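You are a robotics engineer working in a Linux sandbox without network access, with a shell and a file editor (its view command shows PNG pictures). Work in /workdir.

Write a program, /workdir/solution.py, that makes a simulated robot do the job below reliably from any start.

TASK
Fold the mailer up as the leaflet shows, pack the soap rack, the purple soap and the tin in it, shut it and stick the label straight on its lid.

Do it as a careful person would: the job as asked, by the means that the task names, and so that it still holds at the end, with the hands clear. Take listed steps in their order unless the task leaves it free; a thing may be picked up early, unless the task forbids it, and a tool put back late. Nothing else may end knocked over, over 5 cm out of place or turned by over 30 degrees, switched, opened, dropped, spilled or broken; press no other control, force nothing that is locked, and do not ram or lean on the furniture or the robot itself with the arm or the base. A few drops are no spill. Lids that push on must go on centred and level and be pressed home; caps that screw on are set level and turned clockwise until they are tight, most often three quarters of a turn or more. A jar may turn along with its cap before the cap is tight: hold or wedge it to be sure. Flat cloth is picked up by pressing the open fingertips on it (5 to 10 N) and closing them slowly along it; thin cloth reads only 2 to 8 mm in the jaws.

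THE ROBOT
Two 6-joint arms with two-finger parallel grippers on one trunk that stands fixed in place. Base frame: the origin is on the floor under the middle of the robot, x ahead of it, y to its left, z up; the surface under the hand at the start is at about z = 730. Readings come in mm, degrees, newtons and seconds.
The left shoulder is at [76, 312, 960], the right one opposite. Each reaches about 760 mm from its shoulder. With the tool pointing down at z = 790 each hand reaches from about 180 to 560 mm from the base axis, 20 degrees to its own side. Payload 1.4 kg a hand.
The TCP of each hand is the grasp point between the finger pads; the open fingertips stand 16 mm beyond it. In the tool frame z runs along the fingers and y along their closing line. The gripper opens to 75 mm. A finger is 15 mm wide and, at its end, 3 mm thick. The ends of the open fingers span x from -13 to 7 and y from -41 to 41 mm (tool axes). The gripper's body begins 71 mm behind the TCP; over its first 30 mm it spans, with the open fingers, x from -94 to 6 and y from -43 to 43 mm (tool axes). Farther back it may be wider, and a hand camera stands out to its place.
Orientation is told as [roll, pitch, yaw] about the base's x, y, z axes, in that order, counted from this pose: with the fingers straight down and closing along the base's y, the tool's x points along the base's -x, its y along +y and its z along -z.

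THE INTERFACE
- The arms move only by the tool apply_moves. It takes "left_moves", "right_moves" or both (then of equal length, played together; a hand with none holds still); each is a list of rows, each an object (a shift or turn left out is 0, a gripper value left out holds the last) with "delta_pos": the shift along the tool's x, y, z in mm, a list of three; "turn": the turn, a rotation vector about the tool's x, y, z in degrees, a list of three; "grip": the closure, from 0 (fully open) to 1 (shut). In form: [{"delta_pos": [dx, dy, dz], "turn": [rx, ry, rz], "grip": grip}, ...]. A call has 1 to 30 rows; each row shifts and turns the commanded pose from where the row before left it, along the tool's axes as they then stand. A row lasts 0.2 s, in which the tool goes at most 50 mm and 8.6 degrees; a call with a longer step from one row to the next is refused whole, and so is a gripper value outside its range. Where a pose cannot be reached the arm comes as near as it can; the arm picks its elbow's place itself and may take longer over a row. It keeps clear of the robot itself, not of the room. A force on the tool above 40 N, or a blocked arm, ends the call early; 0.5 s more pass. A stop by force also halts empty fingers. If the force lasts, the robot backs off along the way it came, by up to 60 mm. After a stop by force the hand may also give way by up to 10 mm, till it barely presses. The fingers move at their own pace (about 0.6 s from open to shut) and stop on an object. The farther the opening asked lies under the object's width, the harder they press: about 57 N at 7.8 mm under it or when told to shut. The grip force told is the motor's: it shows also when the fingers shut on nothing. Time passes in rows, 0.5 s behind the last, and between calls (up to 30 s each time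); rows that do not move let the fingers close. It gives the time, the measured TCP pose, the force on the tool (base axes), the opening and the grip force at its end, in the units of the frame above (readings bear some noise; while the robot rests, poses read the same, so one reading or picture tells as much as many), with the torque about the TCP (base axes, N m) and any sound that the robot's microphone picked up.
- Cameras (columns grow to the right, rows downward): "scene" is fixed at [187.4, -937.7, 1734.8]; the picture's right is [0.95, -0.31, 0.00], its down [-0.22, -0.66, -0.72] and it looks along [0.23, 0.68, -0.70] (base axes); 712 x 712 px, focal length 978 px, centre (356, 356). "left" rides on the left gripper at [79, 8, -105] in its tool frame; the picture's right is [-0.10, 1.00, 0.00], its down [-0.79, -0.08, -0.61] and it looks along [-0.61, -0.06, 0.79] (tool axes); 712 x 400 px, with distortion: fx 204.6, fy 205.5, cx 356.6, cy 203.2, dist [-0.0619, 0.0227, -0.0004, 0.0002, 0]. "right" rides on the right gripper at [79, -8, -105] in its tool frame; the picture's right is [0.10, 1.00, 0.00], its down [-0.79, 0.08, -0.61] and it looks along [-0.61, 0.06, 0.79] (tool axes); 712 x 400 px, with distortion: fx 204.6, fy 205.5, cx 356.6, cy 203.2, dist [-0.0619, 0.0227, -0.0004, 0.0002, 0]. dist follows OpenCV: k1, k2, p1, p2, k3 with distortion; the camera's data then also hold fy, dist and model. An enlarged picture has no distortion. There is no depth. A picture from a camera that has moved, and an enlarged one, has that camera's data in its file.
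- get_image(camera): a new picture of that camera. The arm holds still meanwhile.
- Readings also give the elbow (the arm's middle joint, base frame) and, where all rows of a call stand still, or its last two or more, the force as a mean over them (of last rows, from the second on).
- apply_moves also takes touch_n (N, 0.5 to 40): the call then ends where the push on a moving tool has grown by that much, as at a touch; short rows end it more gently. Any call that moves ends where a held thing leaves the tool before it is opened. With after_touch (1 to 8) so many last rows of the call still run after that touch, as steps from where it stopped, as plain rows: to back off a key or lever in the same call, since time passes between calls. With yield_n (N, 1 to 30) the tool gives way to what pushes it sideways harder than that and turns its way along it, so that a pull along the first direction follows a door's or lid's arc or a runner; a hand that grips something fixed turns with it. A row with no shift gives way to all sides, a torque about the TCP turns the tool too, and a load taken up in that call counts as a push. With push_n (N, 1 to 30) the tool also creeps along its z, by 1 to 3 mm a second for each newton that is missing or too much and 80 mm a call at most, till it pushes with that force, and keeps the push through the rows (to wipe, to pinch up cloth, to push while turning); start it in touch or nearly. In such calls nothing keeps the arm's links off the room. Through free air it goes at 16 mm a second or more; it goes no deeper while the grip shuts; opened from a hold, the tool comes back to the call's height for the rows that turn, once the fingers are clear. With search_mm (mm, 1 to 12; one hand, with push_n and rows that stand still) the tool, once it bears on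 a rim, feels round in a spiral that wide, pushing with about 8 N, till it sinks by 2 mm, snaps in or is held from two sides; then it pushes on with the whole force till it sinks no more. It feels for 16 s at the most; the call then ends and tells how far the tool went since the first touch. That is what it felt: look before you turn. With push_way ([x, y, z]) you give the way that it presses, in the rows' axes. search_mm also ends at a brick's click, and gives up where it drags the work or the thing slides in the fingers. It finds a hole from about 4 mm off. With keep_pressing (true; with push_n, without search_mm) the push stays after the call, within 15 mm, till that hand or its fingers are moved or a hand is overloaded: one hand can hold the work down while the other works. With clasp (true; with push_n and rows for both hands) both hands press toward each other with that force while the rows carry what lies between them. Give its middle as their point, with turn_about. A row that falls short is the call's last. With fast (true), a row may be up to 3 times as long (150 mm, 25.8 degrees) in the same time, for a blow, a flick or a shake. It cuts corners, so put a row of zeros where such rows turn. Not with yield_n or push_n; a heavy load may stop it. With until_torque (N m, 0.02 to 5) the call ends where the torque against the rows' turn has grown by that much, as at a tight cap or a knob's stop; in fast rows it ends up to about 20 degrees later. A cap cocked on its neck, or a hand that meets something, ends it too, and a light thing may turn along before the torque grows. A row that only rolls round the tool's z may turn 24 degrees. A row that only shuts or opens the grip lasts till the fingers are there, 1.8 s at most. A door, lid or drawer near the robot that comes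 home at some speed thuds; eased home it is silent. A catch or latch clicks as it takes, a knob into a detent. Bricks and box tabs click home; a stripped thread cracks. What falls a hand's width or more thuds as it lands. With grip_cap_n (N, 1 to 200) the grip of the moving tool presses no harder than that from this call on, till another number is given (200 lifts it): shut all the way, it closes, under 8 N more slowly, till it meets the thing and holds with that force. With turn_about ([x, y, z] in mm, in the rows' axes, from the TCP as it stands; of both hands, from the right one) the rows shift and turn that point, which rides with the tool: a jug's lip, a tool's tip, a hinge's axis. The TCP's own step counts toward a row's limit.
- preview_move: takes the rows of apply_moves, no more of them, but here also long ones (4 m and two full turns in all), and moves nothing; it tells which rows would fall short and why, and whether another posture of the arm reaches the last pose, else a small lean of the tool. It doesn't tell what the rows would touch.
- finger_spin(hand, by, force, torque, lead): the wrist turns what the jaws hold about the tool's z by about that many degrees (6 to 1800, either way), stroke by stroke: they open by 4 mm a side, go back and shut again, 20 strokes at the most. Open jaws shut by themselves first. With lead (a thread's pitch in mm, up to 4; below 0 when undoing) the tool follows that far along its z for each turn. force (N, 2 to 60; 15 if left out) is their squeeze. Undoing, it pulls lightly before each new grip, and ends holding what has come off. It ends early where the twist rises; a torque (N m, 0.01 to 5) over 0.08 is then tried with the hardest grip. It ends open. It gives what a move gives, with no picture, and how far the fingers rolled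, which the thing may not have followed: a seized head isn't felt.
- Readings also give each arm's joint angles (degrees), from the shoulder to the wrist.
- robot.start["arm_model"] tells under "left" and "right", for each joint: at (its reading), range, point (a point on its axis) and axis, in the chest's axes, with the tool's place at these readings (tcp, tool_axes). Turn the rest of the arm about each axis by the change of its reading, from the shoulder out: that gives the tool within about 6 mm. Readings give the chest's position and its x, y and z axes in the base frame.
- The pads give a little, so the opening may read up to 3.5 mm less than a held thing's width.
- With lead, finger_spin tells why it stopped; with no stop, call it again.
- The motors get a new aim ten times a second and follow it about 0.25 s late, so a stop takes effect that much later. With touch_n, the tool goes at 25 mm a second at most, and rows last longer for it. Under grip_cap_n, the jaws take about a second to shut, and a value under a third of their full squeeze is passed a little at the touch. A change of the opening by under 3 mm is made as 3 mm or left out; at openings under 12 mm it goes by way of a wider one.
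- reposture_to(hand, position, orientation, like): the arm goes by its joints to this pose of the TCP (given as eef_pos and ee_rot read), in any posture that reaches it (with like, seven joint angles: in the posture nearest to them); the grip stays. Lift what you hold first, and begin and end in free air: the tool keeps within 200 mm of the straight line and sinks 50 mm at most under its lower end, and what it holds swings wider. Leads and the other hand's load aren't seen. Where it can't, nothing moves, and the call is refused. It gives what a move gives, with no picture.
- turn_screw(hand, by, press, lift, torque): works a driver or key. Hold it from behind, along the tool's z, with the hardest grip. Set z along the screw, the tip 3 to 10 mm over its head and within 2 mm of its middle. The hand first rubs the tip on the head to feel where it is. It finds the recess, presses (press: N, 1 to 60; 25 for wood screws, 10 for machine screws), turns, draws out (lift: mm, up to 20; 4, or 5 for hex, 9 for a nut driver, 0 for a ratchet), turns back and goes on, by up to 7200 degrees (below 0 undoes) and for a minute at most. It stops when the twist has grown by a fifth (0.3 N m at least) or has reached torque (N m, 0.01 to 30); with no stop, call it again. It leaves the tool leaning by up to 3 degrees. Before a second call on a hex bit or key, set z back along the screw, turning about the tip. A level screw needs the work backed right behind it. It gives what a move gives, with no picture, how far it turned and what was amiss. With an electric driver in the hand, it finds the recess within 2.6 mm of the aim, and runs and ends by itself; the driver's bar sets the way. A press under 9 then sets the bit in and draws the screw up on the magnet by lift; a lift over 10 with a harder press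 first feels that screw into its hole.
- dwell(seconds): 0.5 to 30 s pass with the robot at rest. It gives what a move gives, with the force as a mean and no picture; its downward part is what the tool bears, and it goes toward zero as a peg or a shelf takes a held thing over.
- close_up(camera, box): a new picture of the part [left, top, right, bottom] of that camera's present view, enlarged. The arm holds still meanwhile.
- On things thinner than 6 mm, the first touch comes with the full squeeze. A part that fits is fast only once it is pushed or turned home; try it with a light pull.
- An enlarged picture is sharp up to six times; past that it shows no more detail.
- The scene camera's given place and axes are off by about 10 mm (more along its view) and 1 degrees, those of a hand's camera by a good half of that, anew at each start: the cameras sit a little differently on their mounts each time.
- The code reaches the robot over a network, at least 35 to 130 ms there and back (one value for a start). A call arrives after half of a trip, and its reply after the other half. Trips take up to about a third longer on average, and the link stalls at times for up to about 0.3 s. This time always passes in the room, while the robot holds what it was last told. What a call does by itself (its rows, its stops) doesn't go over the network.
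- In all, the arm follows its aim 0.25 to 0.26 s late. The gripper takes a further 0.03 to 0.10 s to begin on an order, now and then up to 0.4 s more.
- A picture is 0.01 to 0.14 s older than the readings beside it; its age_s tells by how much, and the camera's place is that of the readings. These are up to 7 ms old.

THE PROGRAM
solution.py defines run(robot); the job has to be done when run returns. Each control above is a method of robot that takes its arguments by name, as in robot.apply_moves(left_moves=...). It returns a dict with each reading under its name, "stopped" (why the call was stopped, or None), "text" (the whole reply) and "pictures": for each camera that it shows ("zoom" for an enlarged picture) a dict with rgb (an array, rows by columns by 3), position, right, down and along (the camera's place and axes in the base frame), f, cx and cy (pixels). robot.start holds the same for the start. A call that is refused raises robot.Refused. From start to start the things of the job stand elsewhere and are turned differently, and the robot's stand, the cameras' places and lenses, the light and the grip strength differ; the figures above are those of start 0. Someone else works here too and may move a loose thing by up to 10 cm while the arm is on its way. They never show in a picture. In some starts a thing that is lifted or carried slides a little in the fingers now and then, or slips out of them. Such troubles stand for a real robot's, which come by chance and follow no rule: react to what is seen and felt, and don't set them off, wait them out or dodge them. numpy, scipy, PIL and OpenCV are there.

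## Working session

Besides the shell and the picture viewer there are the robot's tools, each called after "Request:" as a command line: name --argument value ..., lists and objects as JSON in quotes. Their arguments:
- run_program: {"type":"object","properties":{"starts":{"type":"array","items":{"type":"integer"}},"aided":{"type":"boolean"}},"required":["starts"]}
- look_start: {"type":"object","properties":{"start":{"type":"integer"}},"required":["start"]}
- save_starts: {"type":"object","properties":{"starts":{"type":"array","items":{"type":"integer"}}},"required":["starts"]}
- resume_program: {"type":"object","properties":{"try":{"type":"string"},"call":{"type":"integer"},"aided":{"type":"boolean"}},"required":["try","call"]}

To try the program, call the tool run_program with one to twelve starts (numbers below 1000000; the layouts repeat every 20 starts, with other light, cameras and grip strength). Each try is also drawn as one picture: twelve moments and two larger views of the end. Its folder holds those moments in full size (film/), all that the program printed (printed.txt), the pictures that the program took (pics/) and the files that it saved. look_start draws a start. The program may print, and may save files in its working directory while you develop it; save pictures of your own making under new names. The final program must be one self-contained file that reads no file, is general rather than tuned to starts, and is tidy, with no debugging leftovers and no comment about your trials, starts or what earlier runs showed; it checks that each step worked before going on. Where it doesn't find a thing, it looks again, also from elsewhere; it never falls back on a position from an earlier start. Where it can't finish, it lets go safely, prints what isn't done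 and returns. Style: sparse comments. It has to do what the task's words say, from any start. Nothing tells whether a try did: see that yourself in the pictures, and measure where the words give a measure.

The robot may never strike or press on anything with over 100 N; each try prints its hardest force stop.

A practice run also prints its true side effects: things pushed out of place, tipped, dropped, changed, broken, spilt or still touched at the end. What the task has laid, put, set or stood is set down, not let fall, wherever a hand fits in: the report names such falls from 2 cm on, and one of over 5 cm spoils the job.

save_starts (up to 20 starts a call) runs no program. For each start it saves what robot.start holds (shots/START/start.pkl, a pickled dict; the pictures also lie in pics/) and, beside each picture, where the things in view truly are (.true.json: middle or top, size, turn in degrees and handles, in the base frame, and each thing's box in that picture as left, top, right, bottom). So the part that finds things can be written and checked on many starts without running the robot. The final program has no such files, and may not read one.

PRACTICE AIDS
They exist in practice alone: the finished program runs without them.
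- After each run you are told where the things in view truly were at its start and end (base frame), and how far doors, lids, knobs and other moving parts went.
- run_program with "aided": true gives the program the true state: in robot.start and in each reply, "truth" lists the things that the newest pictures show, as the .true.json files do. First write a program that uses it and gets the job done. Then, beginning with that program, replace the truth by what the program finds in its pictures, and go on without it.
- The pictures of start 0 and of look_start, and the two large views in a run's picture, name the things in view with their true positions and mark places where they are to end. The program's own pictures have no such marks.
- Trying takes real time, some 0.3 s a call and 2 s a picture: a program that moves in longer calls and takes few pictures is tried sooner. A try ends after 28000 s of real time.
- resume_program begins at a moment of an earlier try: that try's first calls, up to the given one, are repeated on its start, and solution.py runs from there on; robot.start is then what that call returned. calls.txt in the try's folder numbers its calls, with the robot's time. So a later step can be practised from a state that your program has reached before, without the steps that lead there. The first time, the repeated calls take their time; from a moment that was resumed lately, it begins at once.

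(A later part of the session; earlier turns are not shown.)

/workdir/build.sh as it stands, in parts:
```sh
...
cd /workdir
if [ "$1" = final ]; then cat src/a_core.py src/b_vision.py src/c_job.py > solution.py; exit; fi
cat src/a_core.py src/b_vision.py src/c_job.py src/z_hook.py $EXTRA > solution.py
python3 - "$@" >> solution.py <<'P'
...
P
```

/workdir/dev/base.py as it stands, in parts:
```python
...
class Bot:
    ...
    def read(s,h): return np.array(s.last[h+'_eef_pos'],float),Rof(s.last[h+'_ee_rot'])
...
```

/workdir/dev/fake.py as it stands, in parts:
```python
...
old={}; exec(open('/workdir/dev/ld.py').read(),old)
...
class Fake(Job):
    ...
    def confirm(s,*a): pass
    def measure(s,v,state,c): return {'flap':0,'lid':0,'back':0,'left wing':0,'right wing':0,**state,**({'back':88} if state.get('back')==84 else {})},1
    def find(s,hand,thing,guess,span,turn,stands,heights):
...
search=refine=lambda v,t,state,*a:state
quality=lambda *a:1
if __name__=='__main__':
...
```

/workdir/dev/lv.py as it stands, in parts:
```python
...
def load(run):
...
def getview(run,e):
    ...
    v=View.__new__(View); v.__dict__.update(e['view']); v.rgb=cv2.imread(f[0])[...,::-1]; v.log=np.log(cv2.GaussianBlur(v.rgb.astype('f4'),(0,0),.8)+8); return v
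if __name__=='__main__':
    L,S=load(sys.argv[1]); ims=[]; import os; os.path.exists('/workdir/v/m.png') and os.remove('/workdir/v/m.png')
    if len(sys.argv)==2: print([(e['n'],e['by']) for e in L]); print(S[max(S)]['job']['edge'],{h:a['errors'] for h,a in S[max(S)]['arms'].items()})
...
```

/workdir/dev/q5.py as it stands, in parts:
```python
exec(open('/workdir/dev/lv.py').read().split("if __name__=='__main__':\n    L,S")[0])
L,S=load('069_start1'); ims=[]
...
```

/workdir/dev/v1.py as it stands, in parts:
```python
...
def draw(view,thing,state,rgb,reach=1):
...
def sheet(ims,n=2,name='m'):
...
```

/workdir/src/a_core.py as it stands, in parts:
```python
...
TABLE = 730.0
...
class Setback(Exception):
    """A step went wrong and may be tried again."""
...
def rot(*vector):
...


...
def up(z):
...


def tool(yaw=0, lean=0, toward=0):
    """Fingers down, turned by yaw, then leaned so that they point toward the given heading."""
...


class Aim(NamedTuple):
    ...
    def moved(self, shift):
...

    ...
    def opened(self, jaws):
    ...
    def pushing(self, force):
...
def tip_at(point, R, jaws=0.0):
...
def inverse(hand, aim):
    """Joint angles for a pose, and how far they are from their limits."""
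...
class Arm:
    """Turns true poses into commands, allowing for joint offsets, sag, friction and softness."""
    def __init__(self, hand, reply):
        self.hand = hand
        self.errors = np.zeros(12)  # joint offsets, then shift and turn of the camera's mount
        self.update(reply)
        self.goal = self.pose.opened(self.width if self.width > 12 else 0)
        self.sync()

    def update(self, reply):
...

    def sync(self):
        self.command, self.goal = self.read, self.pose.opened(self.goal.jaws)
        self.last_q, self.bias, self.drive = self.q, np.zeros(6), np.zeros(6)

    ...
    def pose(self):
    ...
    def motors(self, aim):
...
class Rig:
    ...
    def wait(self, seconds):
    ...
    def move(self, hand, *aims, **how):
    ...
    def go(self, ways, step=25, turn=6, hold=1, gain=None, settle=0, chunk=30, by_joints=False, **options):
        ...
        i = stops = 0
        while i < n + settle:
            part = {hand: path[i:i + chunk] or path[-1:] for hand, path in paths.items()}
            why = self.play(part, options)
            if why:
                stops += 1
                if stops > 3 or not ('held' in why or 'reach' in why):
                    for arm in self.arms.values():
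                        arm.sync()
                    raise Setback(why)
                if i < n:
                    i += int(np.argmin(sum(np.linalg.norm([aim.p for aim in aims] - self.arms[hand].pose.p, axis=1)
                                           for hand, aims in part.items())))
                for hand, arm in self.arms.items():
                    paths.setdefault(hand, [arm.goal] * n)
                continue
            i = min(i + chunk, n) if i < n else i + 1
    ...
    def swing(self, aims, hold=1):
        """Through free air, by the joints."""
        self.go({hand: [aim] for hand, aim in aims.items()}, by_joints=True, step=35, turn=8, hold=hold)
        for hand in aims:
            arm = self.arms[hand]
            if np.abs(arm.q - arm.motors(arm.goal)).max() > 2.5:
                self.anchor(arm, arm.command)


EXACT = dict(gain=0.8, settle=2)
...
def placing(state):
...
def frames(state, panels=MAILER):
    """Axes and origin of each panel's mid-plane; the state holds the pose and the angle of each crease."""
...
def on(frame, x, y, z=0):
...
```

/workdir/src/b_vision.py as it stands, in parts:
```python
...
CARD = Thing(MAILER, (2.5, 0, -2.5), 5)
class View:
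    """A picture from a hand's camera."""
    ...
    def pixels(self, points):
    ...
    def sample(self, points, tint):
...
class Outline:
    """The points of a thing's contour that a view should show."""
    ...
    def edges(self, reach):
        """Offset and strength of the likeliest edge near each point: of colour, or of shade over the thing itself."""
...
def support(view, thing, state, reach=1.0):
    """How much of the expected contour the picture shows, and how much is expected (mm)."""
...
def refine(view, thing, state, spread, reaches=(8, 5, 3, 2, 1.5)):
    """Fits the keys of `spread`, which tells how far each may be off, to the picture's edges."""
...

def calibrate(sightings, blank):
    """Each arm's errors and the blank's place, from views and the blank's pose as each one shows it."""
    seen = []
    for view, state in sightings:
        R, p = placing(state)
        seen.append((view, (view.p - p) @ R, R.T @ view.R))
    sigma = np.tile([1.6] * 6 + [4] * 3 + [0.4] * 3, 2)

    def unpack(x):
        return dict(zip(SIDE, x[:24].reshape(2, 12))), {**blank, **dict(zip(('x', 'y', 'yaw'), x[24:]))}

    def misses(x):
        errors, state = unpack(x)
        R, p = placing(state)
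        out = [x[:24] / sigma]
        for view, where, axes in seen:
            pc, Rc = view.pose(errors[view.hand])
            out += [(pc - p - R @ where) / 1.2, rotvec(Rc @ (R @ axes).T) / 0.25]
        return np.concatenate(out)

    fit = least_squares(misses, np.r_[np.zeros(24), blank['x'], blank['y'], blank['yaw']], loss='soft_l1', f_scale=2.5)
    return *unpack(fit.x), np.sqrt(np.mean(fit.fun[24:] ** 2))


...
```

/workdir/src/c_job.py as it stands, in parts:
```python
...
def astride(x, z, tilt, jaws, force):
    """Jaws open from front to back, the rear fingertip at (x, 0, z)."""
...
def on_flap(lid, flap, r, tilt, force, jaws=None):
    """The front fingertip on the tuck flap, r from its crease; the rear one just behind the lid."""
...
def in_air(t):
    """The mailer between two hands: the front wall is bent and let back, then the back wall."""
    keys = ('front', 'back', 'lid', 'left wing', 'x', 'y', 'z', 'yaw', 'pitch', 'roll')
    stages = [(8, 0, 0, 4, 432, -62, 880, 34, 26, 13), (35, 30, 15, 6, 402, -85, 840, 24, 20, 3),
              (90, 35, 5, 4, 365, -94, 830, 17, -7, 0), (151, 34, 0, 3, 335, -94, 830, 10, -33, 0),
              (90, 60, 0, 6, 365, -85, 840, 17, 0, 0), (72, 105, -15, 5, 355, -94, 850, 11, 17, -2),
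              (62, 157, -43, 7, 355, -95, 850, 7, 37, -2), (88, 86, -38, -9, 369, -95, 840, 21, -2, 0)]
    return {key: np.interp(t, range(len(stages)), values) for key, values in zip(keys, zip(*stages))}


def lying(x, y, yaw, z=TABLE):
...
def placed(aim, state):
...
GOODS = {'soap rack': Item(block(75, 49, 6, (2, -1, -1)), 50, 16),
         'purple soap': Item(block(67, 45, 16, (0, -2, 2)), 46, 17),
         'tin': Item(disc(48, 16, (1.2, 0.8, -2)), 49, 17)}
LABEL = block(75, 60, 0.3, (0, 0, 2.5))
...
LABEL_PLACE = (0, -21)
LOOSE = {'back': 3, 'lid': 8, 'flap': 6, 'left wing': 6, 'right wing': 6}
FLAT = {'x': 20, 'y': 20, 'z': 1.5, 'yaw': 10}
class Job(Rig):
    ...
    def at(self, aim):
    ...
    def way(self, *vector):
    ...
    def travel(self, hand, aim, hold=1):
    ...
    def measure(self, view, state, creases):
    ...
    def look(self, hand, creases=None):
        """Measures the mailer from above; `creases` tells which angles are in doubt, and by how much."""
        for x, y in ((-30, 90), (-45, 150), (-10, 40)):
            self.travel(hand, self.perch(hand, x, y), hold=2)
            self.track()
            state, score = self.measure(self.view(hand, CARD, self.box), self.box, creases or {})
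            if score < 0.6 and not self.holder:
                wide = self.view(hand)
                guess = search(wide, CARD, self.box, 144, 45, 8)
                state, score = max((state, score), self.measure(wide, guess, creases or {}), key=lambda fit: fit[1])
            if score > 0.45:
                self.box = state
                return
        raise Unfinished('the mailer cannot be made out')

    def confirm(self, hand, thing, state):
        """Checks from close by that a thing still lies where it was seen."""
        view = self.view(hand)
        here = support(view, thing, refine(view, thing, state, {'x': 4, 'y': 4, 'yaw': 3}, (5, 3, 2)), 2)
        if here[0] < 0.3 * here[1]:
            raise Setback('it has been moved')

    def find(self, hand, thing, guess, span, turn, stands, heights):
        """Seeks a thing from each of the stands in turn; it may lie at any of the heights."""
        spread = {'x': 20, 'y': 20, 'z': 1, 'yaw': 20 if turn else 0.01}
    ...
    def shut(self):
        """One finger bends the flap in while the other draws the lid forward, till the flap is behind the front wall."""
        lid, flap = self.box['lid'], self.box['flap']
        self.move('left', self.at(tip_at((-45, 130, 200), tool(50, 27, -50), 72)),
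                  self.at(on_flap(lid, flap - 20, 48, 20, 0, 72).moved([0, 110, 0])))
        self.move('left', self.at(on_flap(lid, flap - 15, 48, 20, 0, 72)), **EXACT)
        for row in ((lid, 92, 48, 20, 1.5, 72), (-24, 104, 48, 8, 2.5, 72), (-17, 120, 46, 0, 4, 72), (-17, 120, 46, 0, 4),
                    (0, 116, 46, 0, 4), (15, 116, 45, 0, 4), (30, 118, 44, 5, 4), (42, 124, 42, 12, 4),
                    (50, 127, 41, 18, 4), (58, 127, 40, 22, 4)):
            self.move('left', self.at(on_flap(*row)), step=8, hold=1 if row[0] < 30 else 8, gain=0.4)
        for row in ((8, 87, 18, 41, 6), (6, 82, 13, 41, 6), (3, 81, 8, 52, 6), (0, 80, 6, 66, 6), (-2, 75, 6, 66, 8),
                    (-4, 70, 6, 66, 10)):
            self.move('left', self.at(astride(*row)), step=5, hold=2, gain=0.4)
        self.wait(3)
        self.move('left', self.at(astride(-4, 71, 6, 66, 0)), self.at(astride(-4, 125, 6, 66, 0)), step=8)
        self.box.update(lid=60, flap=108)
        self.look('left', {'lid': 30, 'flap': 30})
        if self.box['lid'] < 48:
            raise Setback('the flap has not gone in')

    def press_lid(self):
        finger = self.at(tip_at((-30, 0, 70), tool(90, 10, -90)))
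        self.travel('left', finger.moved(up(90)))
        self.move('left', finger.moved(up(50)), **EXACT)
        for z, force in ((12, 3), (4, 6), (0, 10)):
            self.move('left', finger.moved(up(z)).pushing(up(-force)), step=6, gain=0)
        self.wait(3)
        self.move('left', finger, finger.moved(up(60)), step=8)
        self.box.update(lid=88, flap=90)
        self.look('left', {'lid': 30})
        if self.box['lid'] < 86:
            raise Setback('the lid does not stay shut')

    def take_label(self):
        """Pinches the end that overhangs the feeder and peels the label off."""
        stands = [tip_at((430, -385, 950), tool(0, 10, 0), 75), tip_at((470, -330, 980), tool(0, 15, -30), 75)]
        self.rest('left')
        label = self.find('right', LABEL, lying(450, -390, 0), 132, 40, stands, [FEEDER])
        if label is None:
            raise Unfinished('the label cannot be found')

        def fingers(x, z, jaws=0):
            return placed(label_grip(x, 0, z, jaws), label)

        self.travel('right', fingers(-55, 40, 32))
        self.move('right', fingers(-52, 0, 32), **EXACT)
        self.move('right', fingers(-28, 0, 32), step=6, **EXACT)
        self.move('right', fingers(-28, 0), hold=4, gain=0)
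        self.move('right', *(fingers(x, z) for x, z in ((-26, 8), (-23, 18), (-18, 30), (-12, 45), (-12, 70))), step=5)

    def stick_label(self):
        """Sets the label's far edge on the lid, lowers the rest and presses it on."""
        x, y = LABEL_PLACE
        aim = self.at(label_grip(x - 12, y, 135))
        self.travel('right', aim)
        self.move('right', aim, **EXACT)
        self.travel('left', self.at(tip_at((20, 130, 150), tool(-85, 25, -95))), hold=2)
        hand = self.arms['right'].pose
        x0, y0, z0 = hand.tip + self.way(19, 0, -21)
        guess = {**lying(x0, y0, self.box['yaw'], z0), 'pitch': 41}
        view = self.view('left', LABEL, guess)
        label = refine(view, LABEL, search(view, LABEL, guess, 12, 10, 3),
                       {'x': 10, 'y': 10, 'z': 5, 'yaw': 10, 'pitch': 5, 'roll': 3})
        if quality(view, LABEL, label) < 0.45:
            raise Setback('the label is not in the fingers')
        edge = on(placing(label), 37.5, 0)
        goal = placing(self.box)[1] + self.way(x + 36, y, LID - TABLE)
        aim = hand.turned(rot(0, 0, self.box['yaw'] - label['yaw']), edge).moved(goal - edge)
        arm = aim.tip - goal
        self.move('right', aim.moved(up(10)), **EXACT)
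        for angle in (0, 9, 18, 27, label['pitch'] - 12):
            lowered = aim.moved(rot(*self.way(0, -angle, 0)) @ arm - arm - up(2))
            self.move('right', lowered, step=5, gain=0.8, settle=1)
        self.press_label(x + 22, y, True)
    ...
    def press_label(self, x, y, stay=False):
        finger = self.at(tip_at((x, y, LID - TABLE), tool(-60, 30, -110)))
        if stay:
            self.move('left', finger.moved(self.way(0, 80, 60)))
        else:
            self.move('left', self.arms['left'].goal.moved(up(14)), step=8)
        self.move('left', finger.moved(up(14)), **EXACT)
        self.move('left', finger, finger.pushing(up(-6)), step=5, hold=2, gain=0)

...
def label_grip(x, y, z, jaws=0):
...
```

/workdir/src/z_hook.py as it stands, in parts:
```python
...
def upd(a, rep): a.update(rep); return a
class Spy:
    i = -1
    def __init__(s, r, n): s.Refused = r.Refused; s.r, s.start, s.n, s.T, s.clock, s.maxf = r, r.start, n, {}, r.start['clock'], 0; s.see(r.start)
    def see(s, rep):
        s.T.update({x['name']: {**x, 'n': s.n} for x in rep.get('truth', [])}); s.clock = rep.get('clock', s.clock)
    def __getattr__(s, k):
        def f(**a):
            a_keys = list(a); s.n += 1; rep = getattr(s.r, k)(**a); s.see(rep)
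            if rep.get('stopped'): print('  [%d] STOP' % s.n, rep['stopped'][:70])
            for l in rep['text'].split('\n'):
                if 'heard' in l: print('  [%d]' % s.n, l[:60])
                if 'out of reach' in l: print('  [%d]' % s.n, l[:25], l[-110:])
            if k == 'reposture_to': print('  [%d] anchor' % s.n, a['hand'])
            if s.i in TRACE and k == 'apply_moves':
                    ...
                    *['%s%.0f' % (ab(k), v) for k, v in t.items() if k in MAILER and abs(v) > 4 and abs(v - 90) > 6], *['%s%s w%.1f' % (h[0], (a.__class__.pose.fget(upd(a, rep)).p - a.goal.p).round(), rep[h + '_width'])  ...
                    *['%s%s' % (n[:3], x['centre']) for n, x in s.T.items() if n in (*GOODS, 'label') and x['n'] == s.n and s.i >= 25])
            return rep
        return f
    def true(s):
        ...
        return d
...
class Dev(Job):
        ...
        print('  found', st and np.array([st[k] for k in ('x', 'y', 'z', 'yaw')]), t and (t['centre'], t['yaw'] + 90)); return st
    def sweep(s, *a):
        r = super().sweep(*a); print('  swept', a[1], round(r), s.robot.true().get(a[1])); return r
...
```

View /workdir/v/m.png

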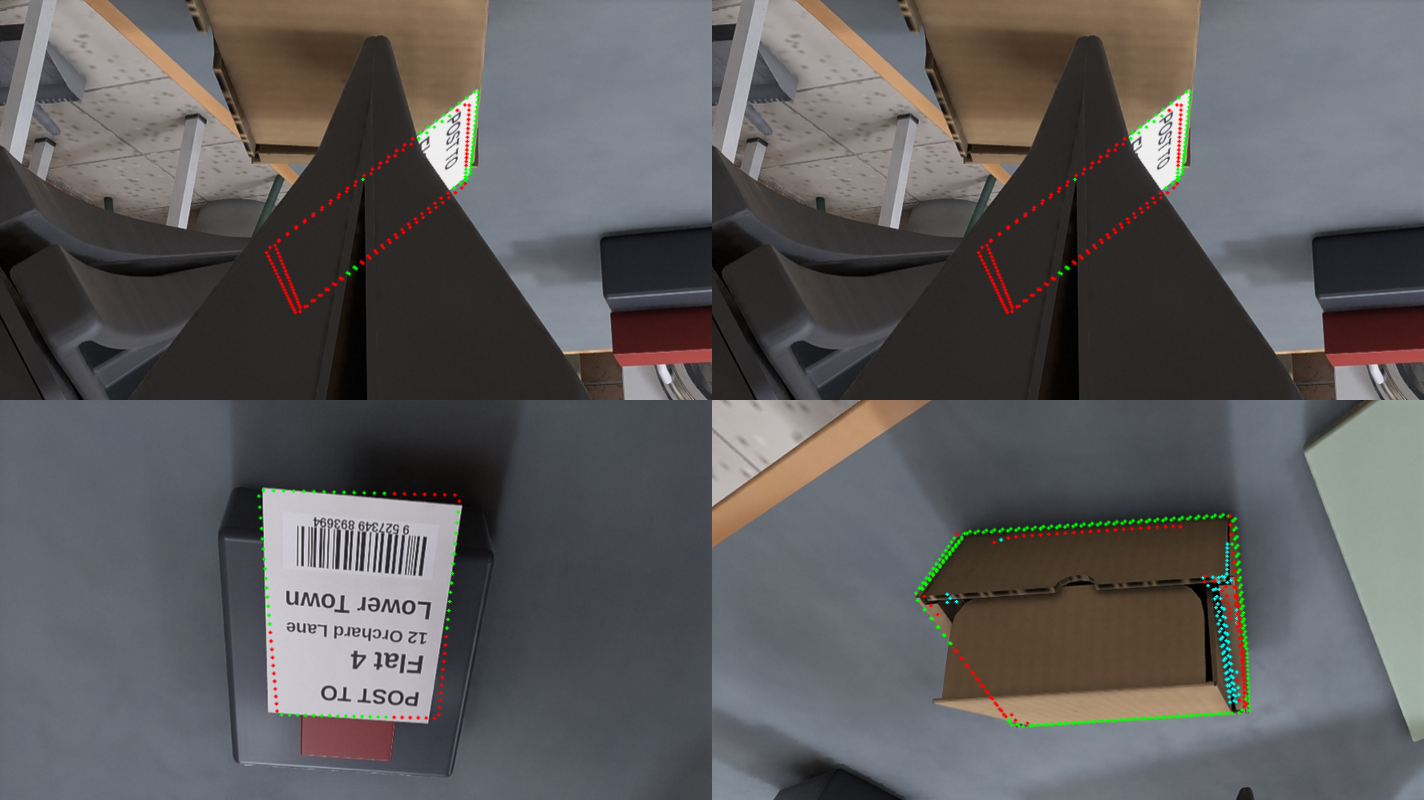

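```bash
cd /workdir && cat > dev/q7.py <<'P'
exec(open('/workdir/dev/fake.py').read().split("search=refine")[0])
import pickle,itertools
st=pickle.load(open('shots/1/start.pkl','rb')); cam=View(Arm('left',st),st['pictures']['left'])
out=[]
for X,Y,Z,yaw,lean,to in itertools.product((10,40),(-10,30,70),(200,235),(-85,-60,-30,0),(10,25),(-90,-45,0)):
    sc=[]
    for box in (lying(380,40,-12),lying(410,30,-19)):
        r=placed(label_grip(-12,-21,135),box); a=placed(tip_at((X,Y,Z),tool(yaw,lean,to),75),box)
        q,m=inverse('left',a); cam.joints=q; cam.p,cam.R=cam.pose(np.zeros(12))
        lab={**box,'pitch':41}; R,p=placing(lab); c=r.tip+placing(box)[0]@[19,0,-21]
        uv=cam.pixels(np.array([c+R@[x*37.5,y*30,0] for x,y in ((1,1),(-1,1),(-1,-1),(1,-1))]))
        Rb,pb=placing(box); ub=cam.pixels(np.array([pb+Rb@[x*47,y*84,70] for x,y in ((1,1),(-1,1),(-1,-1),(1,-1))]))
        g=old['gap'](q,inverse('right',r)[0],75,0)[0]
        sc.append((m,g,uv[:,1].max(),min(uv[:,1].min(),ub[:,1].min()),ub[:,1].max(),cv2.contourArea(uv.astype('f4')),(cam.p-c)@R[:,2]/np.linalg.norm(cam.p-c)))
    sc=np.array(sc)
    if sc[:,0].min()>8 and sc[:,1].min()>35 and sc[:,2].max()<170 and sc[:,3].min()>5: out.append((round(sc[0,5]),X,Y,Z,yaw,lean,to,sc[0].round(2)))
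for o in sorted(out,key=lambda o:-o[0])[:14]: print(o)
P
python3 dev/q7.py
```

```text
(1469, 40, 70, 235, -60, 25, -45, array([  32.2,   50. ,  169.3,    8.7,  155.8, 1468.9,    0.5]))
```

```bash
cd /workdir && sed -i 's/itertools.product(.*):/itertools.product((10,40,70),(30,70,100),(200,235,260),(-85,-60,-45,-30),(25,35),(-90,-60,-30)):/; s/max()<170/max()<185/' dev/q7.py && python3 dev/q7.py
```

```text
(2441, 70, 30, 235, -85, 25, -60, array([  25.2,   68.9,  173.6,    7.3,  155.2, 2441.4,    0.7]))
(2233, 70, 30, 260, -85, 25, -30, array([  29.7,   76.8,  184.8,   35.1,  174.4, 2232.7,    0.7]))
(2094, 40, 30, 235, -85, 25, -60, array([  28.8,   45. ,  169.9,    6. ,  152.3, 2094.4,    0.6]))
(1988, 40, 30, 260, -85, 35, -30, array([  48.3,   48.8,  178.5,   15.4,  168.5, 1988.2,    0.6]))
(1861, 40, 30, 260, -85, 25, -30, array([  32.1,   55.4,  179.1,   33.5,  170. , 1860.9,    0.6]))
(1712, 70, 70, 260, -85, 35, -60, array([  31. ,   78.2,  165.8,   17.6,  145.7, 1712.2,    0.6]))
(1711, 70, 70, 235, -85, 35, -60, array([  36.7,   62.8,  181.2,   32.4,  158.1, 1710.7,    0.6]))
(1527, 70, 100, 260, -60, 25, -30, array([  28. ,   83.8,  178.7,   33.3,  165. , 1526.5,    0.5]))
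(1496, 40, 70, 235, -60, 25, -30, array([  36.2,   46.7,  181.1,   21.3,  166. , 1495.6,    0.5]))
(1465, 40, 70, 260, -60, 25, -30, array([  30.4,   62. ,  166.1,   11.8,  155.4, 1464.9,    0.5]))
(1456, 40, 70, 260, -85, 35, -60, array([  33.4,   55.3,  161.2,   14.9,  142. , 1455.8,    0.5]))
(1432, 40, 70, 235, -85, 35, -60, array([  39.1,   39.5,  176.1,   29.1,  154.1, 1432.4,    0.5]))
(1382, 40, 70, 260, -85, 25, -60, array([  21.9,   57.1,  174.6,   44.7,  158.5, 1381.7,    0.6]))
(1330, 70, 100, 200, -60, 35, -60, array([  39.6,   59.3,  176.3,   14.2,  151.4, 1330. ,    0.4]))
```

```bash
cd /workdir && python3 - <<'P'
p='src/a_core.py'; s=open(p).read()
s=s.replace("""        self.goal = self.pose.opened(self.width if self.width > 12 else 0)
        self.sync()
""","""        self.command, self.goal = self.read, self.pose.opened(self.width)
        self.relax()
""")
s=s.replace("""    def sync(self):
        self.command, self.goal = self.read, self.pose.opened(self.goal.jaws)
""","""    def relax(self):
        self.goal = self.pose.opened(self.goal.jaws)
""")
s=s.replace("arm.sync()","arm.relax()")
s=s.replace("if np.abs(arm.q - arm.motors(arm.goal)).max() > 2.5:","if arm.miss > 8 or np.abs(arm.q - arm.motors(arm.goal)).max() > 2.5:")
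open(p,'w').write(s)
p='src/c_job.py'; s=open(p).read()
s=s.replace("arm.sync()","arm.relax()")
s=s.replace("self.at(astride(-4, 125, 6, 66, 0)), step=8)","self.at(astride(-4, 150, 6, 66, 0)), step=8)")
old=s[s.index("    def press_lid"):s.index("    def take_label")]
new='''    def press_lid(self):
        def finger(lid, force=0):
            point = on(frames({'back': 90, 'lid': lid})['lid'], 186, 0, -1.4)
            return self.at(tip_at(point, tool(90, 10, -90)).pushing(up(-force)))

        start = self.box['lid']
        self.travel('left', finger(start).moved(up(70)))
        self.move('left', finger(start).moved(up(22)), **EXACT)
        for lid, force in zip(np.linspace(start, 91, 5), (0, 2, 4, 6, 10)):
            self.move('left', finger(lid, force), step=6, hold=2, gain=0.3)
        self.wait(3)
        self.move('left', finger(91), finger(91).moved(up(75)), step=8)
        self.box.update(lid=75, flap=98)
        self.look('left', {'lid': 30, 'flap': 15})
        if self.box['lid'] < 86:
            raise Setback('the lid does not stay shut')

'''
s=s.replace(old,new)
old=s[s.index("    def stick_label"):s.index("        edge = on(placing(label)")]
new='''    def label_in_hand(self):
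        """The label's pose, and the mailer's from the same picture."""
        x, y, z = self.arms['right'].pose.tip + self.way(19, 0, -21)
        guess = {**lying(x, y, self.box['yaw'], z), 'pitch': 41}
        for stand in (tip_at((70, 45, 245), tool(-85, 28, -60), 75), tip_at((40, 70, 260), tool(-60, 25, -30), 75)):
            self.travel('left', self.at(stand), hold=2)
            view = self.view('left', CARD, self.box, 60)
            label = refine(view, LABEL, search(view, LABEL, guess, 18, 12, 3),
                           {'x': 10, 'y': 10, 'z': 3, 'yaw': 10, 'pitch': 5, 'roll': 3})
            if quality(view, LABEL, label) > 0.55:
                self.box = refine(view, CARD, self.box, {'x': 6, 'y': 6, 'yaw': 2})
                return label
        raise Setback('the label is not in the fingers')

    def stick_label(self):
        """Sets the label's far edge on the lid, lowers the rest and presses it on."""
        x, y = LABEL_PLACE
        aim = self.at(label_grip(x - 12, y, 135))
        self.travel('right', aim)
        self.move('right', aim, **EXACT)
        label, hand = self.label_in_hand(), self.arms['right'].pose
'''
s=s.replace(old,new)
s=s.replace("""            self.move('left', finger.moved(self.way(0, 80, 60)))
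""","""            self.travel('left', finger.moved(self.way(20, 60, 80)))
""")
open(p,'w').write(s)
p='src/z_hook.py'; s=open(p).read()
s=s.replace("if n in (*GOODS, 'label') and x['n'] == s.n and s.i >= 25]","if x['n'] == s.n and (n == 'label' and s.i >= 30 or 25 <= s.i <= 27 and n == list(GOODS)[s.i - 25])]")
s=s.replace("'%s%s' % (n[:3], x['centre'])","'%s%s' % (n[:3], rel(x, t))")
s=s.replace("class Spy:","""def rel(x, t):
    if 'x' not in t: return x['centre']
    return '%s y%.0f t%.0f' % (((np.array(x['centre']) - [t['x'], t['y'], TABLE]) @ rot(0, 0, t['yaw'])).round(), (x['yaw'] - t['yaw'] + 45) % 90 - 45, x['tilt'])
class Spy:""")
s=s.replace("    def sweep(s, *a):","""    def label_in_hand(s):
        l = super().label_in_hand(); print('  in hand', rel({'centre': [l[k] for k in 'xyz'], 'yaw': l['yaw'], 'tilt': l['pitch']}, s.box), 'true', 'label' in s.robot.T and rel(s.robot.T['label'], s.robot.true())); return l
    def sweep(s, *a):""")
open(p,'w').write(s)
P
python3 dev/fake.py 1 'range(28,40)' 1;  TRACE=28,29,31 ./build.sh dev 99 1 069_start1 27
```

```text
1 pressing the lid home SETBACK the lid does not stay shut
1 take_label:570 r J n13 m10 b85 z95,152 g534 {} {'FEED': 19}
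1 take_label:571 r  n2 m9 b50 z61,112 g534 {} {'FEED': 0}
1 take_label:572 r  n4 m11 b53 z61,112 g534 {} {'FEED': 0}
1 take_label:573 r  n1 m15 b63 z74,112 g534 {} {'FEED': 0}
1 take_label:574 r  n17 m15 b67 z78,116 g534 {} {'FEED': 2}
1 press_label:618 l J n5 m-3 b273 z149,225 g37 {} {}
1 stick_label:607 r  n13 m26 b32 z77,120 g11 {} {}
1 stick_label:609 r  n5 m29 b36 z103,142 g21 {} {}
1 look:137 l J n10 m23 b176 z88,172 g290 {'L': 8} {}
1 time 690.8000000000001resume call 415
```

```bash
cd /workdir && sed -i "s/self.travel('left', finger.moved(self.way(20, 60, 80)))/self.travel('left', finger.moved(self.way(10, 100, 60)))/" src/c_job.py && sed -i "s/\*\*({'back':88} if state.get('back')==84 else {})/**({'back':88} if state.get('back')==84 else {}),**({'lid':90,'flap':90} if state.get('lid')==75 else {})/" dev/fake.py && python3 dev/fake.py 2 'range(31,40)' 1;  TRACE=28,29,31 ./build.sh dev 99 1 069_start1 27
```

```text
1 stick_label:607 r  n13 m26 b32 z77,120 g11 {'FW': 7, 'L': 4, 'TF': 5} {}
1 stick_label:609 r  n5 m29 b36 z103,142 g21 {} {}
1 time 691.0resume call 415
```

Request:
resume_program --try "069_start1" --call 415 --aided true

```text
start 1: the program ran to its end; ended at 878 s after 143 calls; force stops 0; side effects: none; picture: runs/072_start1/film.png
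truly, at the start (base frame, mm): mailer middle [452.0, -55.0, 731.0], turned -89.0 degrees; soap rack middle [564.0, 272.0, 750.0], turned -83.0 degrees; mailer inside top [456.0, -55.0, 733.0], turned -89.0 degrees; purple soap middle [397.0, 243.0, 750.0], turned -76.0 degrees; tin middle [480.0, 258.0, 750.0], turned -90.0 degrees; label middle [453.0, -390.0, 806.0], turned -90.0 degrees; mailer right front ear middle [375.0, -157.0, 731.0], turned to -0.0 degrees (shut 90.0, open 0.0); mailer front wall middle [372.0, -57.0, 731.0], turned to -0.0 degrees (shut 90.0, open 0.0); mailer right outer wall middle [454.0, -173.0, 731.0], turned to -0.0 degrees (shut 90.0, open 0.0); mailer right wall top middle [455.0, -211.0, 731.0], turned to -0.0 degrees (shut 90.0, open 0.0); mailer left front ear middle [371.0, 43.0, 731.0], turned to -0.0 degrees (shut 90.0, open 0.0); mailer right inner wall middle [456.0, -248.0, 731.0], turned to -0.0 degrees (shut 90.0, open 0.0); mailer right back ear middle [532.0, -154.0, 731.0], turned to 0.0 degrees (shut 90.0, open 0.0); mailer back wall middle [532.0, -54.0, 731.0], turned to -0.0 degrees (shut 90.0, open 0.0); mailer left outer wall middle [449.0, 63.0, 731.0], turned to -0.0 degrees (shut 90.0, open 0.0); mailer left wall top middle [449.0, 100.0, 731.0], turned to 0.0 degrees (shut 90.0, open 0.0)
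truly, at the end (base frame, mm): mailer middle [377.0, 42.0, 731.0], turned -102.0 degrees; soap rack middle [383.0, 45.0, 741.0], turned -12.0 degrees; purple soap middle [385.0, 43.0, 757.0], turned -13.0 degrees; tin middle [385.0, 43.0, 774.0], turned -99.0 degrees; label middle [453.0, -390.0, 806.0], turned -90.0 degrees; mailer left wall top middle [393.0, 121.0, 800.0], turned to 94.4 degrees (shut 90.0, open 0.0); label feeder middle [490.0, -390.0, 767.0], turned -90.0 degrees; mailer left front ear middle [368.0, 126.0, 765.0], turned to 89.4 degrees (shut 90.0, open 0.0); order board middle [480.0, 258.0, 736.0], turned -80.0 degrees; mailer left outer wall middle [394.0, 124.0, 766.0], turned to 89.6 degrees (shut 90.0, open 0.0); mailer left lid wing middle [394.0, 111.0, 774.0], turned to 93.1 degrees (shut 90.0, open 0.0); mailer left inner wall middle [393.0, 117.0, 766.0], turned to 85.0 degrees (shut 90.0, open 0.0); mailer lid middle [377.0, 42.0, 799.0], turned to 91.2 degrees (shut 90.0, open 0.0); mailer right wall top middle [360.0, -36.0, 800.0], turned to 94.6 degrees (shut 90.0, open 0.0); mailer front wall middle [332.0, 52.0, 766.0], turned to 89.3 degrees (shut 90.0, open 0.0); mailer tuck flap middle [335.0, 51.0, 766.0], turned to 88.4 degrees (shut 90.0, open 0.0)
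truly, parts that move: mailer right front ear turns from 90 (shut) to 0 (open) degrees: -0 at the start, -0 to -0 on the way, -0 at the end; mailer front wall turns from 90 (shut) to 0 (open) degrees: -0 at the start, -0 to 89.4 on the way, 89.3 at the end; mailer right outer wall turns from 90 (shut) to 0 (open) degrees: -0 at the start, -0 to -0 on the way, -0 at the end; mailer right wall top turns from 90 (shut) to 0 (open) degrees: -0 at the start, -0 to 94.7 on the way, 94.6 at the end; mailer left front ear turns from 90 (shut) to 0 (open) degrees: -0 at the start, -0 to 89.4 on the way, 89.4 at the end; mailer right inner wall turns from 90 (shut) to 0 (open) degrees: -0 at the start, -0 to 84.7 on the way, 84.7 at the end; mailer right back ear turns from 90 (shut) to 0 (open) degrees: 0 at the start, 0 to 0 on the way, 0 at the end; mailer back wall turns from 90 (shut) to 0 (open) degrees: -0 at the start, -0 to 91.1 on the way, 91.1 at the end
.510 1297 377,42,-12 t0 l[2. 2. 3.] w15.9
   .511 1299 377,42,-12 t0 l[1. 3. 3.] w15.9
   .512 717 377,42,-12 t0 l[-1.  1.  5.] w0.0
   .513 1295 377,42,-12 t0 r[-0.  0.  0.] w15.9
   .514 1297 377,42,-12 t0 r[0. 1. 0.] w15.9
   .515 1299 377,42,-12 t0 r[-1.  1.  0.] w15.9
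   .516 717 377,42,-12 t0 r[1. 0. 0.] w0.0
   .517 714 377,42,-12 t0 l[1. 1. 5.] w0.0
   .518 1176 377,42,-12 t0 l[1. 0. 3.] w0.0
   .519 1176 377,42,-12 t0 l[2. 0. 1.] w0.0
   .520 1176 377,42,-12 t0 l[-0.  1. -0.] w0.0
   .521 1178 377,42,-12 t0 l[0. 0. 1.] w0.0
   .522 1178 377,42,-12 t0 l[-3.  5. -6.] w0.0
   .523 1178 377,42,-12 t0 l[-4.  8. -9.] w0.0
   .524 1178 377,42,-12 t0 l[-4.  8. -7.] w0.0
   .525 1178 377,42,-12 t0 l[-5.  9. -3.] w0.0
   .527 1180 377,42,-12 t0 l[2. 2. 2.] w0.0
   .528 714 377,42,-12 t0 l[ 3. -0.  3.] w0.0
  [529] q0.82 d+2,+7,+0.5 L77/91 TF92/88 LW89/93
  !! Setback the lid does not stay shut
29 [529] 832s pressing the lid home: 377,42,-12 t0 LW93 LT94 LI85
   .530 1295 377,42,-12 t0 l[ 0. -0.  0.] w15.9
   .531 1297 377,42,-12 t0 l[2. 3. 3.] w15.9
   .532 1299 377,42,-12 t0 l[1. 2. 3.] w15.9
   .533 717 377,42,-12 t0 l[0. 1. 5.] w0.0
   .534 1295 377,42,-12 t0 r[ 0. -1.  0.] w15.9
   .535 1297 377,42,-12 t0 r[-0.  0. -1.] w15.9
   .536 1299 377,42,-12 t0 r[-1. -0.  0.] w15.9
   .537 717 377,42,-12 t0 r[ 1. -0. -0.] w0.0
   .538 714 377,42,-12 t0 l[1. 2. 3.] w0.0
   .539 1176 377,42,-12 t0 l[0. 1. 1.] w0.0
   .540 1176 377,42,-12 t0 l[2. 1. 1.] w0.0
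   .541 1176 377,42,-12 t0 l[ 0.  2. -1.] w0.0
   .542 1178 377,42,-12 t0 l[-0. -3.  3.] w0.0
   .543 1178 377,42,-12 t0 l[-3.  3. -5.] w0.0
   .544 1178 377,42,-12 t0 l[-5.  7. -9.] w0.0
   .545 1178 377,42,-12 t0 l[-4.  8. -7.] w0.0
   .546 1178 377,42,-12 t0 l[-5.  8. -3.] w0.0
   .548 1180 377,42,-12 t0 l[1. 2. 2.] w0.0
   .549 714 377,42,-12 t0 l[3. 1. 4.] w0.0
  [550] q0.81 d+2,+7,+0.4 L77/91 TF92/88 LW89/93
  !! Setback the lid does not stay shut
29 [550] 866s pressing the lid home: 377,42,-12 t0 LW93 LT94 LI85
Stopped because the lid does not stay shut. Not done: pressing the lid home, taking the label, sticking the label on, clearing the hands
   .551 1295 377,42,-12 t0 l[-1.  0. -0.] w15.9
   .552 1297 377,42,-12 t0 l[1. 3. 3.] w15.9
   .553 1299 377,42,-12 t0 l[1. 3. 3.] w15.9
   .554 717 377,42,-12 t0 l[0. 1. 6.] w0.0
   .555 1295 377,42,-12 t0 r[-0.  1.  0.] w15.9
   .556 1297 377,42,-12 t0 r[0. 1. 0.] w15.9
   .557 1299 377,42,-12 t0 r[-1.  1.  0.] w15.9
   .558 717 377,42,-12 t0 r[1. 0. 1.] w0.0
```

```bash
cd /workdir && cat runs/072_start1/printed.txt | sed 's/  */ /g' | cut -c1-130 | head -75
```

```text
 found [477. 262.4 743. 0. ] ([480.0, 258.0, 750.0], 0.0)
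 !! Setback it has been moved
27 [421] 656s packing the tin: 395,36,-15 t0 LW93 TF82 LT94 L-35 LI85
 found [394. 265.3 743. 0. ] ([395.0, 261.0, 750.0], 3.0)
 [455] q0.89 d+1,+6,+0.8
27 [455] 698s packing the tin: 395,36,-15 t0 LW93 TF80 LT94 L-36 LI85
 .456 1152 395,36,-15 t0 TF80 L-36 l[1. 2. 2.] w72.5
 .457 1154 395,36,-15 t0 TF80 L-36 l[ 0. -2. 2.] w72.5
 .458 1154 395,36,-15 t0 TF80 L-36 l[ 1. -0. 1.] w72.5
 .459 1158 395,36,-15 t0 L-33 l[-1. 1. -3.] w72.2
 .460 1158 395,36,-15 t0 TF108 L-18 l[-0. 3. -5.] w72.2
 .461 1158 395,36,-15 t0 TF128 L-15 l[-2. 4. -8.] w72.2
 .462 1158 395,36,-15 t0 TF129 L-18 l[ 0. 2. -7.] w46.4
 .463 1158 395,36,-15 t0 TF121 l[ 1. 1. -2.] w43.5
 .464 1158 395,36,-15 t0 TF120 L11 l[2. 1. 2.] w43.5
 .465 1158 395,36,-15 t0 TF119 L26 l[0. 2. 4.] w43.5
 .466 1158 395,37,-15 t0 TF126 L36 l[0. 2. 5.] w41.8
 .467 1158 394,37,-15 t0 TF129 L43 l[-1. 2. 4.] w40.9
 .468 1158 394,37,-15 t0 TF131 L51 l[-1. 1. 3.] w41.2
 .469 1161 394,37,-15 t0 TF134 L53 l[ 5. -2. 4.] w41.2
 .470 1161 395,37,-15 t0 TF136 L54 l[ 8. -3. 6.] w41.2
 .471 1161 394,37,-14 t0 TF126 L55 l[13. -4. 5.] w50.2
 .472 1161 384,39,-13 t0 TF110 L58 l[ 6. -3. 4.] w66.4
 .473 1161 383,39,-13 t0 TF105 L70 l[ 5. -3. 3.] w66.4
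 .474 1161 383,39,-13 t0 TF105 L70 l[ 6. -3. 6.] w66.4
 .476 1163 379,40,-12 t0 TF111 L51 l[1. 1. 4.] w66.1
 .477 714 379,40,-12 t0 TF111 L51 l[0. 2. 2.] w0.0
 [478] q0.89 d+1,+5,-0.0 L50/51 TF113/111
28 [478] 742s tucking the flap in: 379,40,-12 t0 LW93 TF111 LT94 L51 LI85
 .479 714 379,40,-12 t0 TF111 L51 l[-0. 2. 3.] w0.0
 .480 1176 379,40,-12 t0 TF111 L51 l[0. 0. 1.] w0.0
 .481 1178 379,40,-12 t0 TF111 L51 l[ 2. -1. 3.] w0.0
 .482 1178 379,40,-12 t0 TF110 L59 l[ 3. 1. -1.] w0.0
 .483 1178 379,40,-12 t0 TF104 L72 l[ 1. 2. -4.] w0.0
 .484 1178 377,43,-12 t0 l[-1. 4. -7.] w0.0
 .485 1178 376,43,-12 t0 l[-1. 5. -3.] w0.0
 .487 1180 376,43,-12 t0 l[1. 2. 2.] w0.0
 .488 714 376,43,-12 t0 l[2. 0. 2.] w0.0
 [489] q0.80 d+3,+7,+0.4 L77/91 TF93/88 LW90/93
 !! Setback the lid does not stay shut
29 [489] 766s pressing the lid home: 376,43,-12 t0 LW93 LT94 LI85
 .490 1295 376,43,-12 t0 l[-0. -0. 0.] w15.9
 .491 1297 376,43,-12 t0 l[1. 2. 2.] w15.9
 .492 1299 376,43,-12 t0 l[1. 3. 2.] w15.9
 .493 717 376,43,-12 t0 l[-0. 0. 4.] w0.0
 .494 1295 376,43,-12 t0 r[ 0. -0. 0.] w15.9
 .495 1297 376,43,-12 t0 r[ 0. -0. 0.] w15.9
 .496 1299 376,43,-12 t0 r[-1. -0. 0.] w15.9
 .497 717 376,43,-12 t0 r[ 1. -0. 1.] w0.0
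 .498 714 376,43,-12 t0 l[ 2. -0. 2.] w0.0
 .499 1176 376,43,-12 t0 l[-0. -0. 1.] w0.0
 .500 1178 376,43,-12 t0 l[ 2. -1. 3.] w0.0
 .501 1178 376,43,-12 t0 l[-2. 4. -4.] w0.0
 .502 1178 376,43,-12 t0 l[-4. 9. -9.] w0.0
 .503 1178 376,43,-12 t0 l[-4. 9. -7.] w0.0
 .504 1178 376,43,-12 t0 l[-5. 9. -3.] w0.0
 .506 1180 377,42,-12 t0 l[1. 2. 2.] w0.0
 .507 714 377,42,-12 t0 l[3. 0. 3.] w0.0
 [508] q0.81 d+2,+7,+0.4 L77/91 TF92/89 LW89/93
 !! Setback the lid does not stay shut
29 [508] 798s pressing the lid home: 377,42,-12 t0 LW93 LT94 LI85
 .509 1295 377,42,-12 t0 l[-0. -0. -0.] w15.9
 .510 1297 377,42,-12 t0 l[2. 2. 3.] w15.9
 .511 1299 377,42,-12 t0 l[1. 3. 3.] w15.9
 .512 717 377,42,-12 t0 l[-1. 1. 5.] w0.0
 .513 1295 377,42,-12 t0 r[-0. 0. 0.] w15.9
 .514 1297 377,42,-12 t0 r[0. 1. 0.] w15.9
 .515 1299 377,42,-12 t0 r[-1. 1. 0.] w15.9
 .516 717 377,42,-12 t0 r[1. 0. 0.] w0.0
 .517 714 377,42,-12 t0 l[1. 1. 5.] w0.0
 .518 1176 377,42,-12 t0 l[1. 0. 3.] w0.0
 .519 1176 377,42,-12 t0 l[2. 0. 1.] w0.0
 .520 1176 377,42,-12 t0 l[-0. 1. -0.] w0.0
 .521 1178 377,42,-12 t0 l[0. 0. 1.] w0.0
 .522 1178 377,42,-12 t0 l[-3. 5. -6.] w0.0
```

```bash
cd /workdir && cat > dev/q6.py <<'P'
exec(open('/workdir/dev/lv.py').read().split("if __name__=='__main__':\n    L,S")[0])
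ims=[]
for run,n in (('072_start1',489),('071_start1',509),('072_start1',478)):
    L,S=load(run); e={e['n']:e for e in L}[n]; v=getview(run,e); b=e['out'][0]; print(v.true.get('lid'))
    for lid in (50,55,62,70,77,83,87,91):
        st={**b,'lid':lid,'flap':np.interp(lid,(55,77,91),(110,100,89)),'left wing':92,'right wing':92,'back':90}
        st=refine(v,CARD,st,FLAT,(4,2)); f,x=support(v,CARD,st,1); o=Outline(v,CARD,st); k=np.clip(o.edges(1)[1]*2,0,1)*o.length*5
        print('  ',lid,round(f),round(x),round(f/x,2),round(f-.4*x),'free',round(k[o.free].sum()),round(5*o.length[o.free].sum()),'in',round(k[~o.free].sum()),round(5*o.length[~o.free].sum()))
        if lid in (77,91) and n!=478: ims.append(draw(v,CARD,st,v.rgb.copy()))
sheet(ims)
P
python3 dev/q6.py
```

```text
91.1
   50 1335 1906 0.7 573 free 1030 1335 in 305 571
   55 1324 1840 0.72 588 free 1047 1338 in 277 502
   62 1301 1739 0.75 605 free 1067 1337 in 233 402
   70 1320 1706 0.77 638 free 1095 1335 in 226 371
   77 1375 1723 0.8 686 free 1148 1346 in 227 376
   83 1366 1685 0.81 692 free 1115 1299 in 252 386
   87 1366 1601 0.85 726 free 1110 1268 in 255 333
   91 1351 1659 0.81 687 free 1115 1359 in 236 300
77.2
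   50 1345 1914 0.7 579 free 1029 1342 in 316 572
   55 1321 1886 0.7 566 free 1020 1340 in 300 546
   62 1325 1729 0.77 634 free 1039 1331 in 286 397
   70 1369 1710 0.8 685 free 1073 1336 in 296 374
   77 1485 1717 0.86 798 free 1148 1343 in 337 374
   83 1395 1684 0.83 721 free 1098 1298 in 296 386
   87 1367 1600 0.85 726 free 1093 1267 in 273 333
   91 1358 1649 0.82 698 free 1098 1353 in 260 296
51.2
   50 1463 1908 0.77 700 free 1055 1329 in 409 579
   55 1457 1764 0.83 751 free 1073 1328 in 383 437
   62 1327 1697 0.78 648 free 1003 1309 in 324 388
   70 1310 1777 0.74 599 free 1006 1322 in 304 455
   77 1280 1742 0.73 584 free 1002 1347 in 278 396
   83 1337 1846 0.72 599 free 990 1294 in 347 552
   87 1372 1745 0.79 674 free 986 1253 in 385 492
   91 1393 1785 0.78 679 free 1005 1352 in 388 433
```

View /workdir/v/m.png

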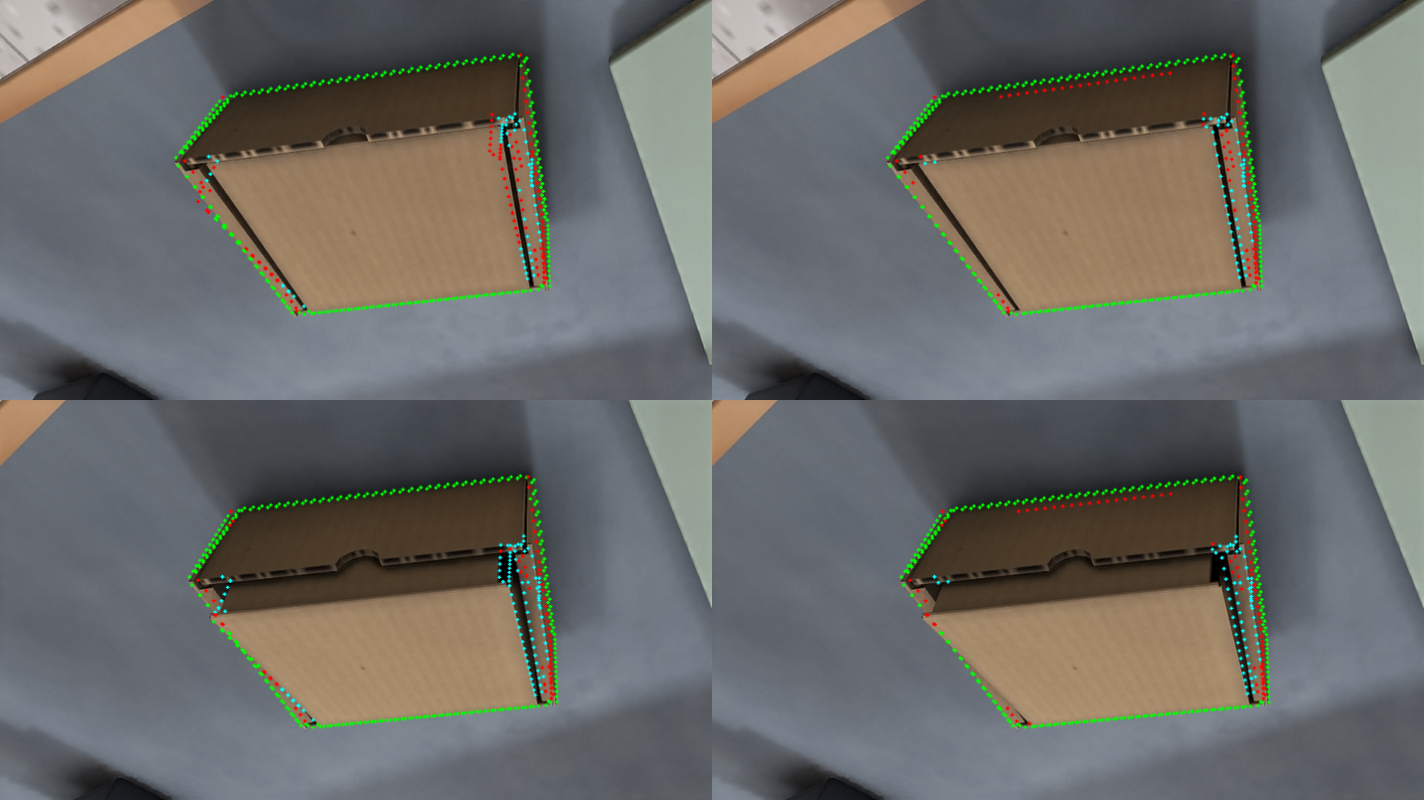

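```bash
cd /workdir && python3 - <<'P'
p='src/b_vision.py'; s=open(p).read()
s=s.replace('''def calibrate(sightings''','''def lid_ajar(view, state):
    """The lid's angle, if the flap's crease shows where a shut lid would be an even face."""
    angles = np.arange(46, 88)
    lids = [frames({**state, 'lid': angle})['lid'] for angle in angles]
    points = np.array([[on(lid, 203, y, -1.4) for y in np.r_[-60:-19:4, 20:61:4]] for lid in lids])
    shade = view.sample(points, (1 / 3,) * 3)
    steps = np.abs(np.median(np.nan_to_num(shade[2:] - shade[:-2]), axis=1))
    return angles[steps.argmax() + 1] if steps.max() > 0.15 else None


def calibrate(sightings''')
open(p,'w').write(s)
P
cat > dev/q6.py <<'P'
exec(open('/workdir/dev/lv.py').read().split("if __name__=='__main__':\n    L,S")[0])
for run,ns in (('072_start1',(478,489,508,529)),('071_start1',(479,490,509,528))):
    L,S=load(run)
    for n in ns:
        e={e['n']:e for e in L}[n]; v=getview(run,e); b=e['out'][0]; print(v.true.get('lid'),lid_ajar(v,b),lid_ajar(v,{**b,'back':90}),round(b['back']))
P
python3 dev/q6.py
```

```text
51.2 50 54 92
91.1 None None 92
91.0 None None 92
91.1 None None 92
55.4 54 57 91
52.4 52 52 90
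77.2 77 78 91
91.2 None None 92
```

```bash
cd /workdir && python3 - <<'P'
p='src/c_job.py'; s=open(p).read()
s=s.replace("""            state, score = self.measure(self.view(hand, CARD, self.box), self.box, creases or {})
""","""            view = self.view(hand, CARD, self.box)
            state, score = self.measure(view, self.box, creases or {})
""")
s=s.replace("""                wide = self.view(hand)
                guess = search(wide, CARD, self.box, 144, 45, 8)
                state, score = max((state, score), self.measure(wide, guess, creases or {}), key=lambda fit: fit[1])
            if score > 0.45:
                self.box = state
                return
""","""                view = self.view(hand)
                guess = search(view, CARD, self.box, 144, 45, 8)
                state, score = max((state, score), self.measure(view, guess, creases or {}), key=lambda fit: fit[1])
            if score > 0.45:
                self.box = state
                return view
""")
old=s[s.index("        for row in ((lid, 92, 48, 20, 1.5, 72)"):s.index("        for row in ((8, 87, 18, 41, 6)")]
new='''        for angle, *row in ((lid, 92, 48, 20, 1.5, 72), (-24, 104, 48, 8, 2.5, 72), (-17, 120, 46, 0, 4, 72),
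                            (-17, 120, 46, 0, 4), (0, 116, 46, 0, 4), (15, 116, 45, 0, 4), (30, 118, 44, 5, 4),
                            (42, 124, 42, 12, 4), (50, 127, 41, 18, 4), (58, 127, 40, 22, 4)):
            self.move('left', self.at(on_flap(max(angle, min(lid, 30)), *row)), step=8, hold=1 if angle < 30 else 8, gain=0.4)
'''
s=s.replace(old,new)
s=s.replace("""        self.box.update(lid=60, flap=108)
        self.look('left', {'lid': 30, 'flap': 30})
        if self.box['lid'] < 48:
            raise Setback('the flap has not gone in')
""","""        self.box.update(lid=48, flap=100)
        view = self.look('left', {'lid': 24, 'flap': 24})
        self.box['lid'] = lid_ajar(view, self.box) or self.box['lid']
        if on(frames({key: self.box[key] for key in ('back', 'lid', 'flap')})['flap'], 265, 0)[0] < -56 and self.box['lid'] < 60:
            raise Setback('the flap has not gone in')
""")
s=s.replace("""        self.box.update(lid=75, flap=98)
        self.look('left', {'lid': 30, 'flap': 15})
        if self.box['lid'] < 86:
            raise Setback('the lid does not stay shut')
""","""        self.box.update(lid=90, flap=90)
        ajar = lid_ajar(self.look('left'), self.box)
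        self.box['lid'] = ajar or 90
        if ajar:
            raise Setback('the lid does not stay shut')
""")
open(p,'w').write(s)
P
sed -i 's/^quality=lambda \*a:1/quality=lambda *a:1\nlid_ajar=lambda *a:None/; s/if state.get(.lid.)==75 else/if state.get("lid")==75 else {"lid":52,"flap":111} if state.get("lid")==48 else/' dev/fake.py; python3 dev/fake.py 1 'range(28,30)' 1;  TRACE=31 ./build.sh dev 99 1 072_start1 29
```

```text
1 time 612.8000000000001resume call 478
```

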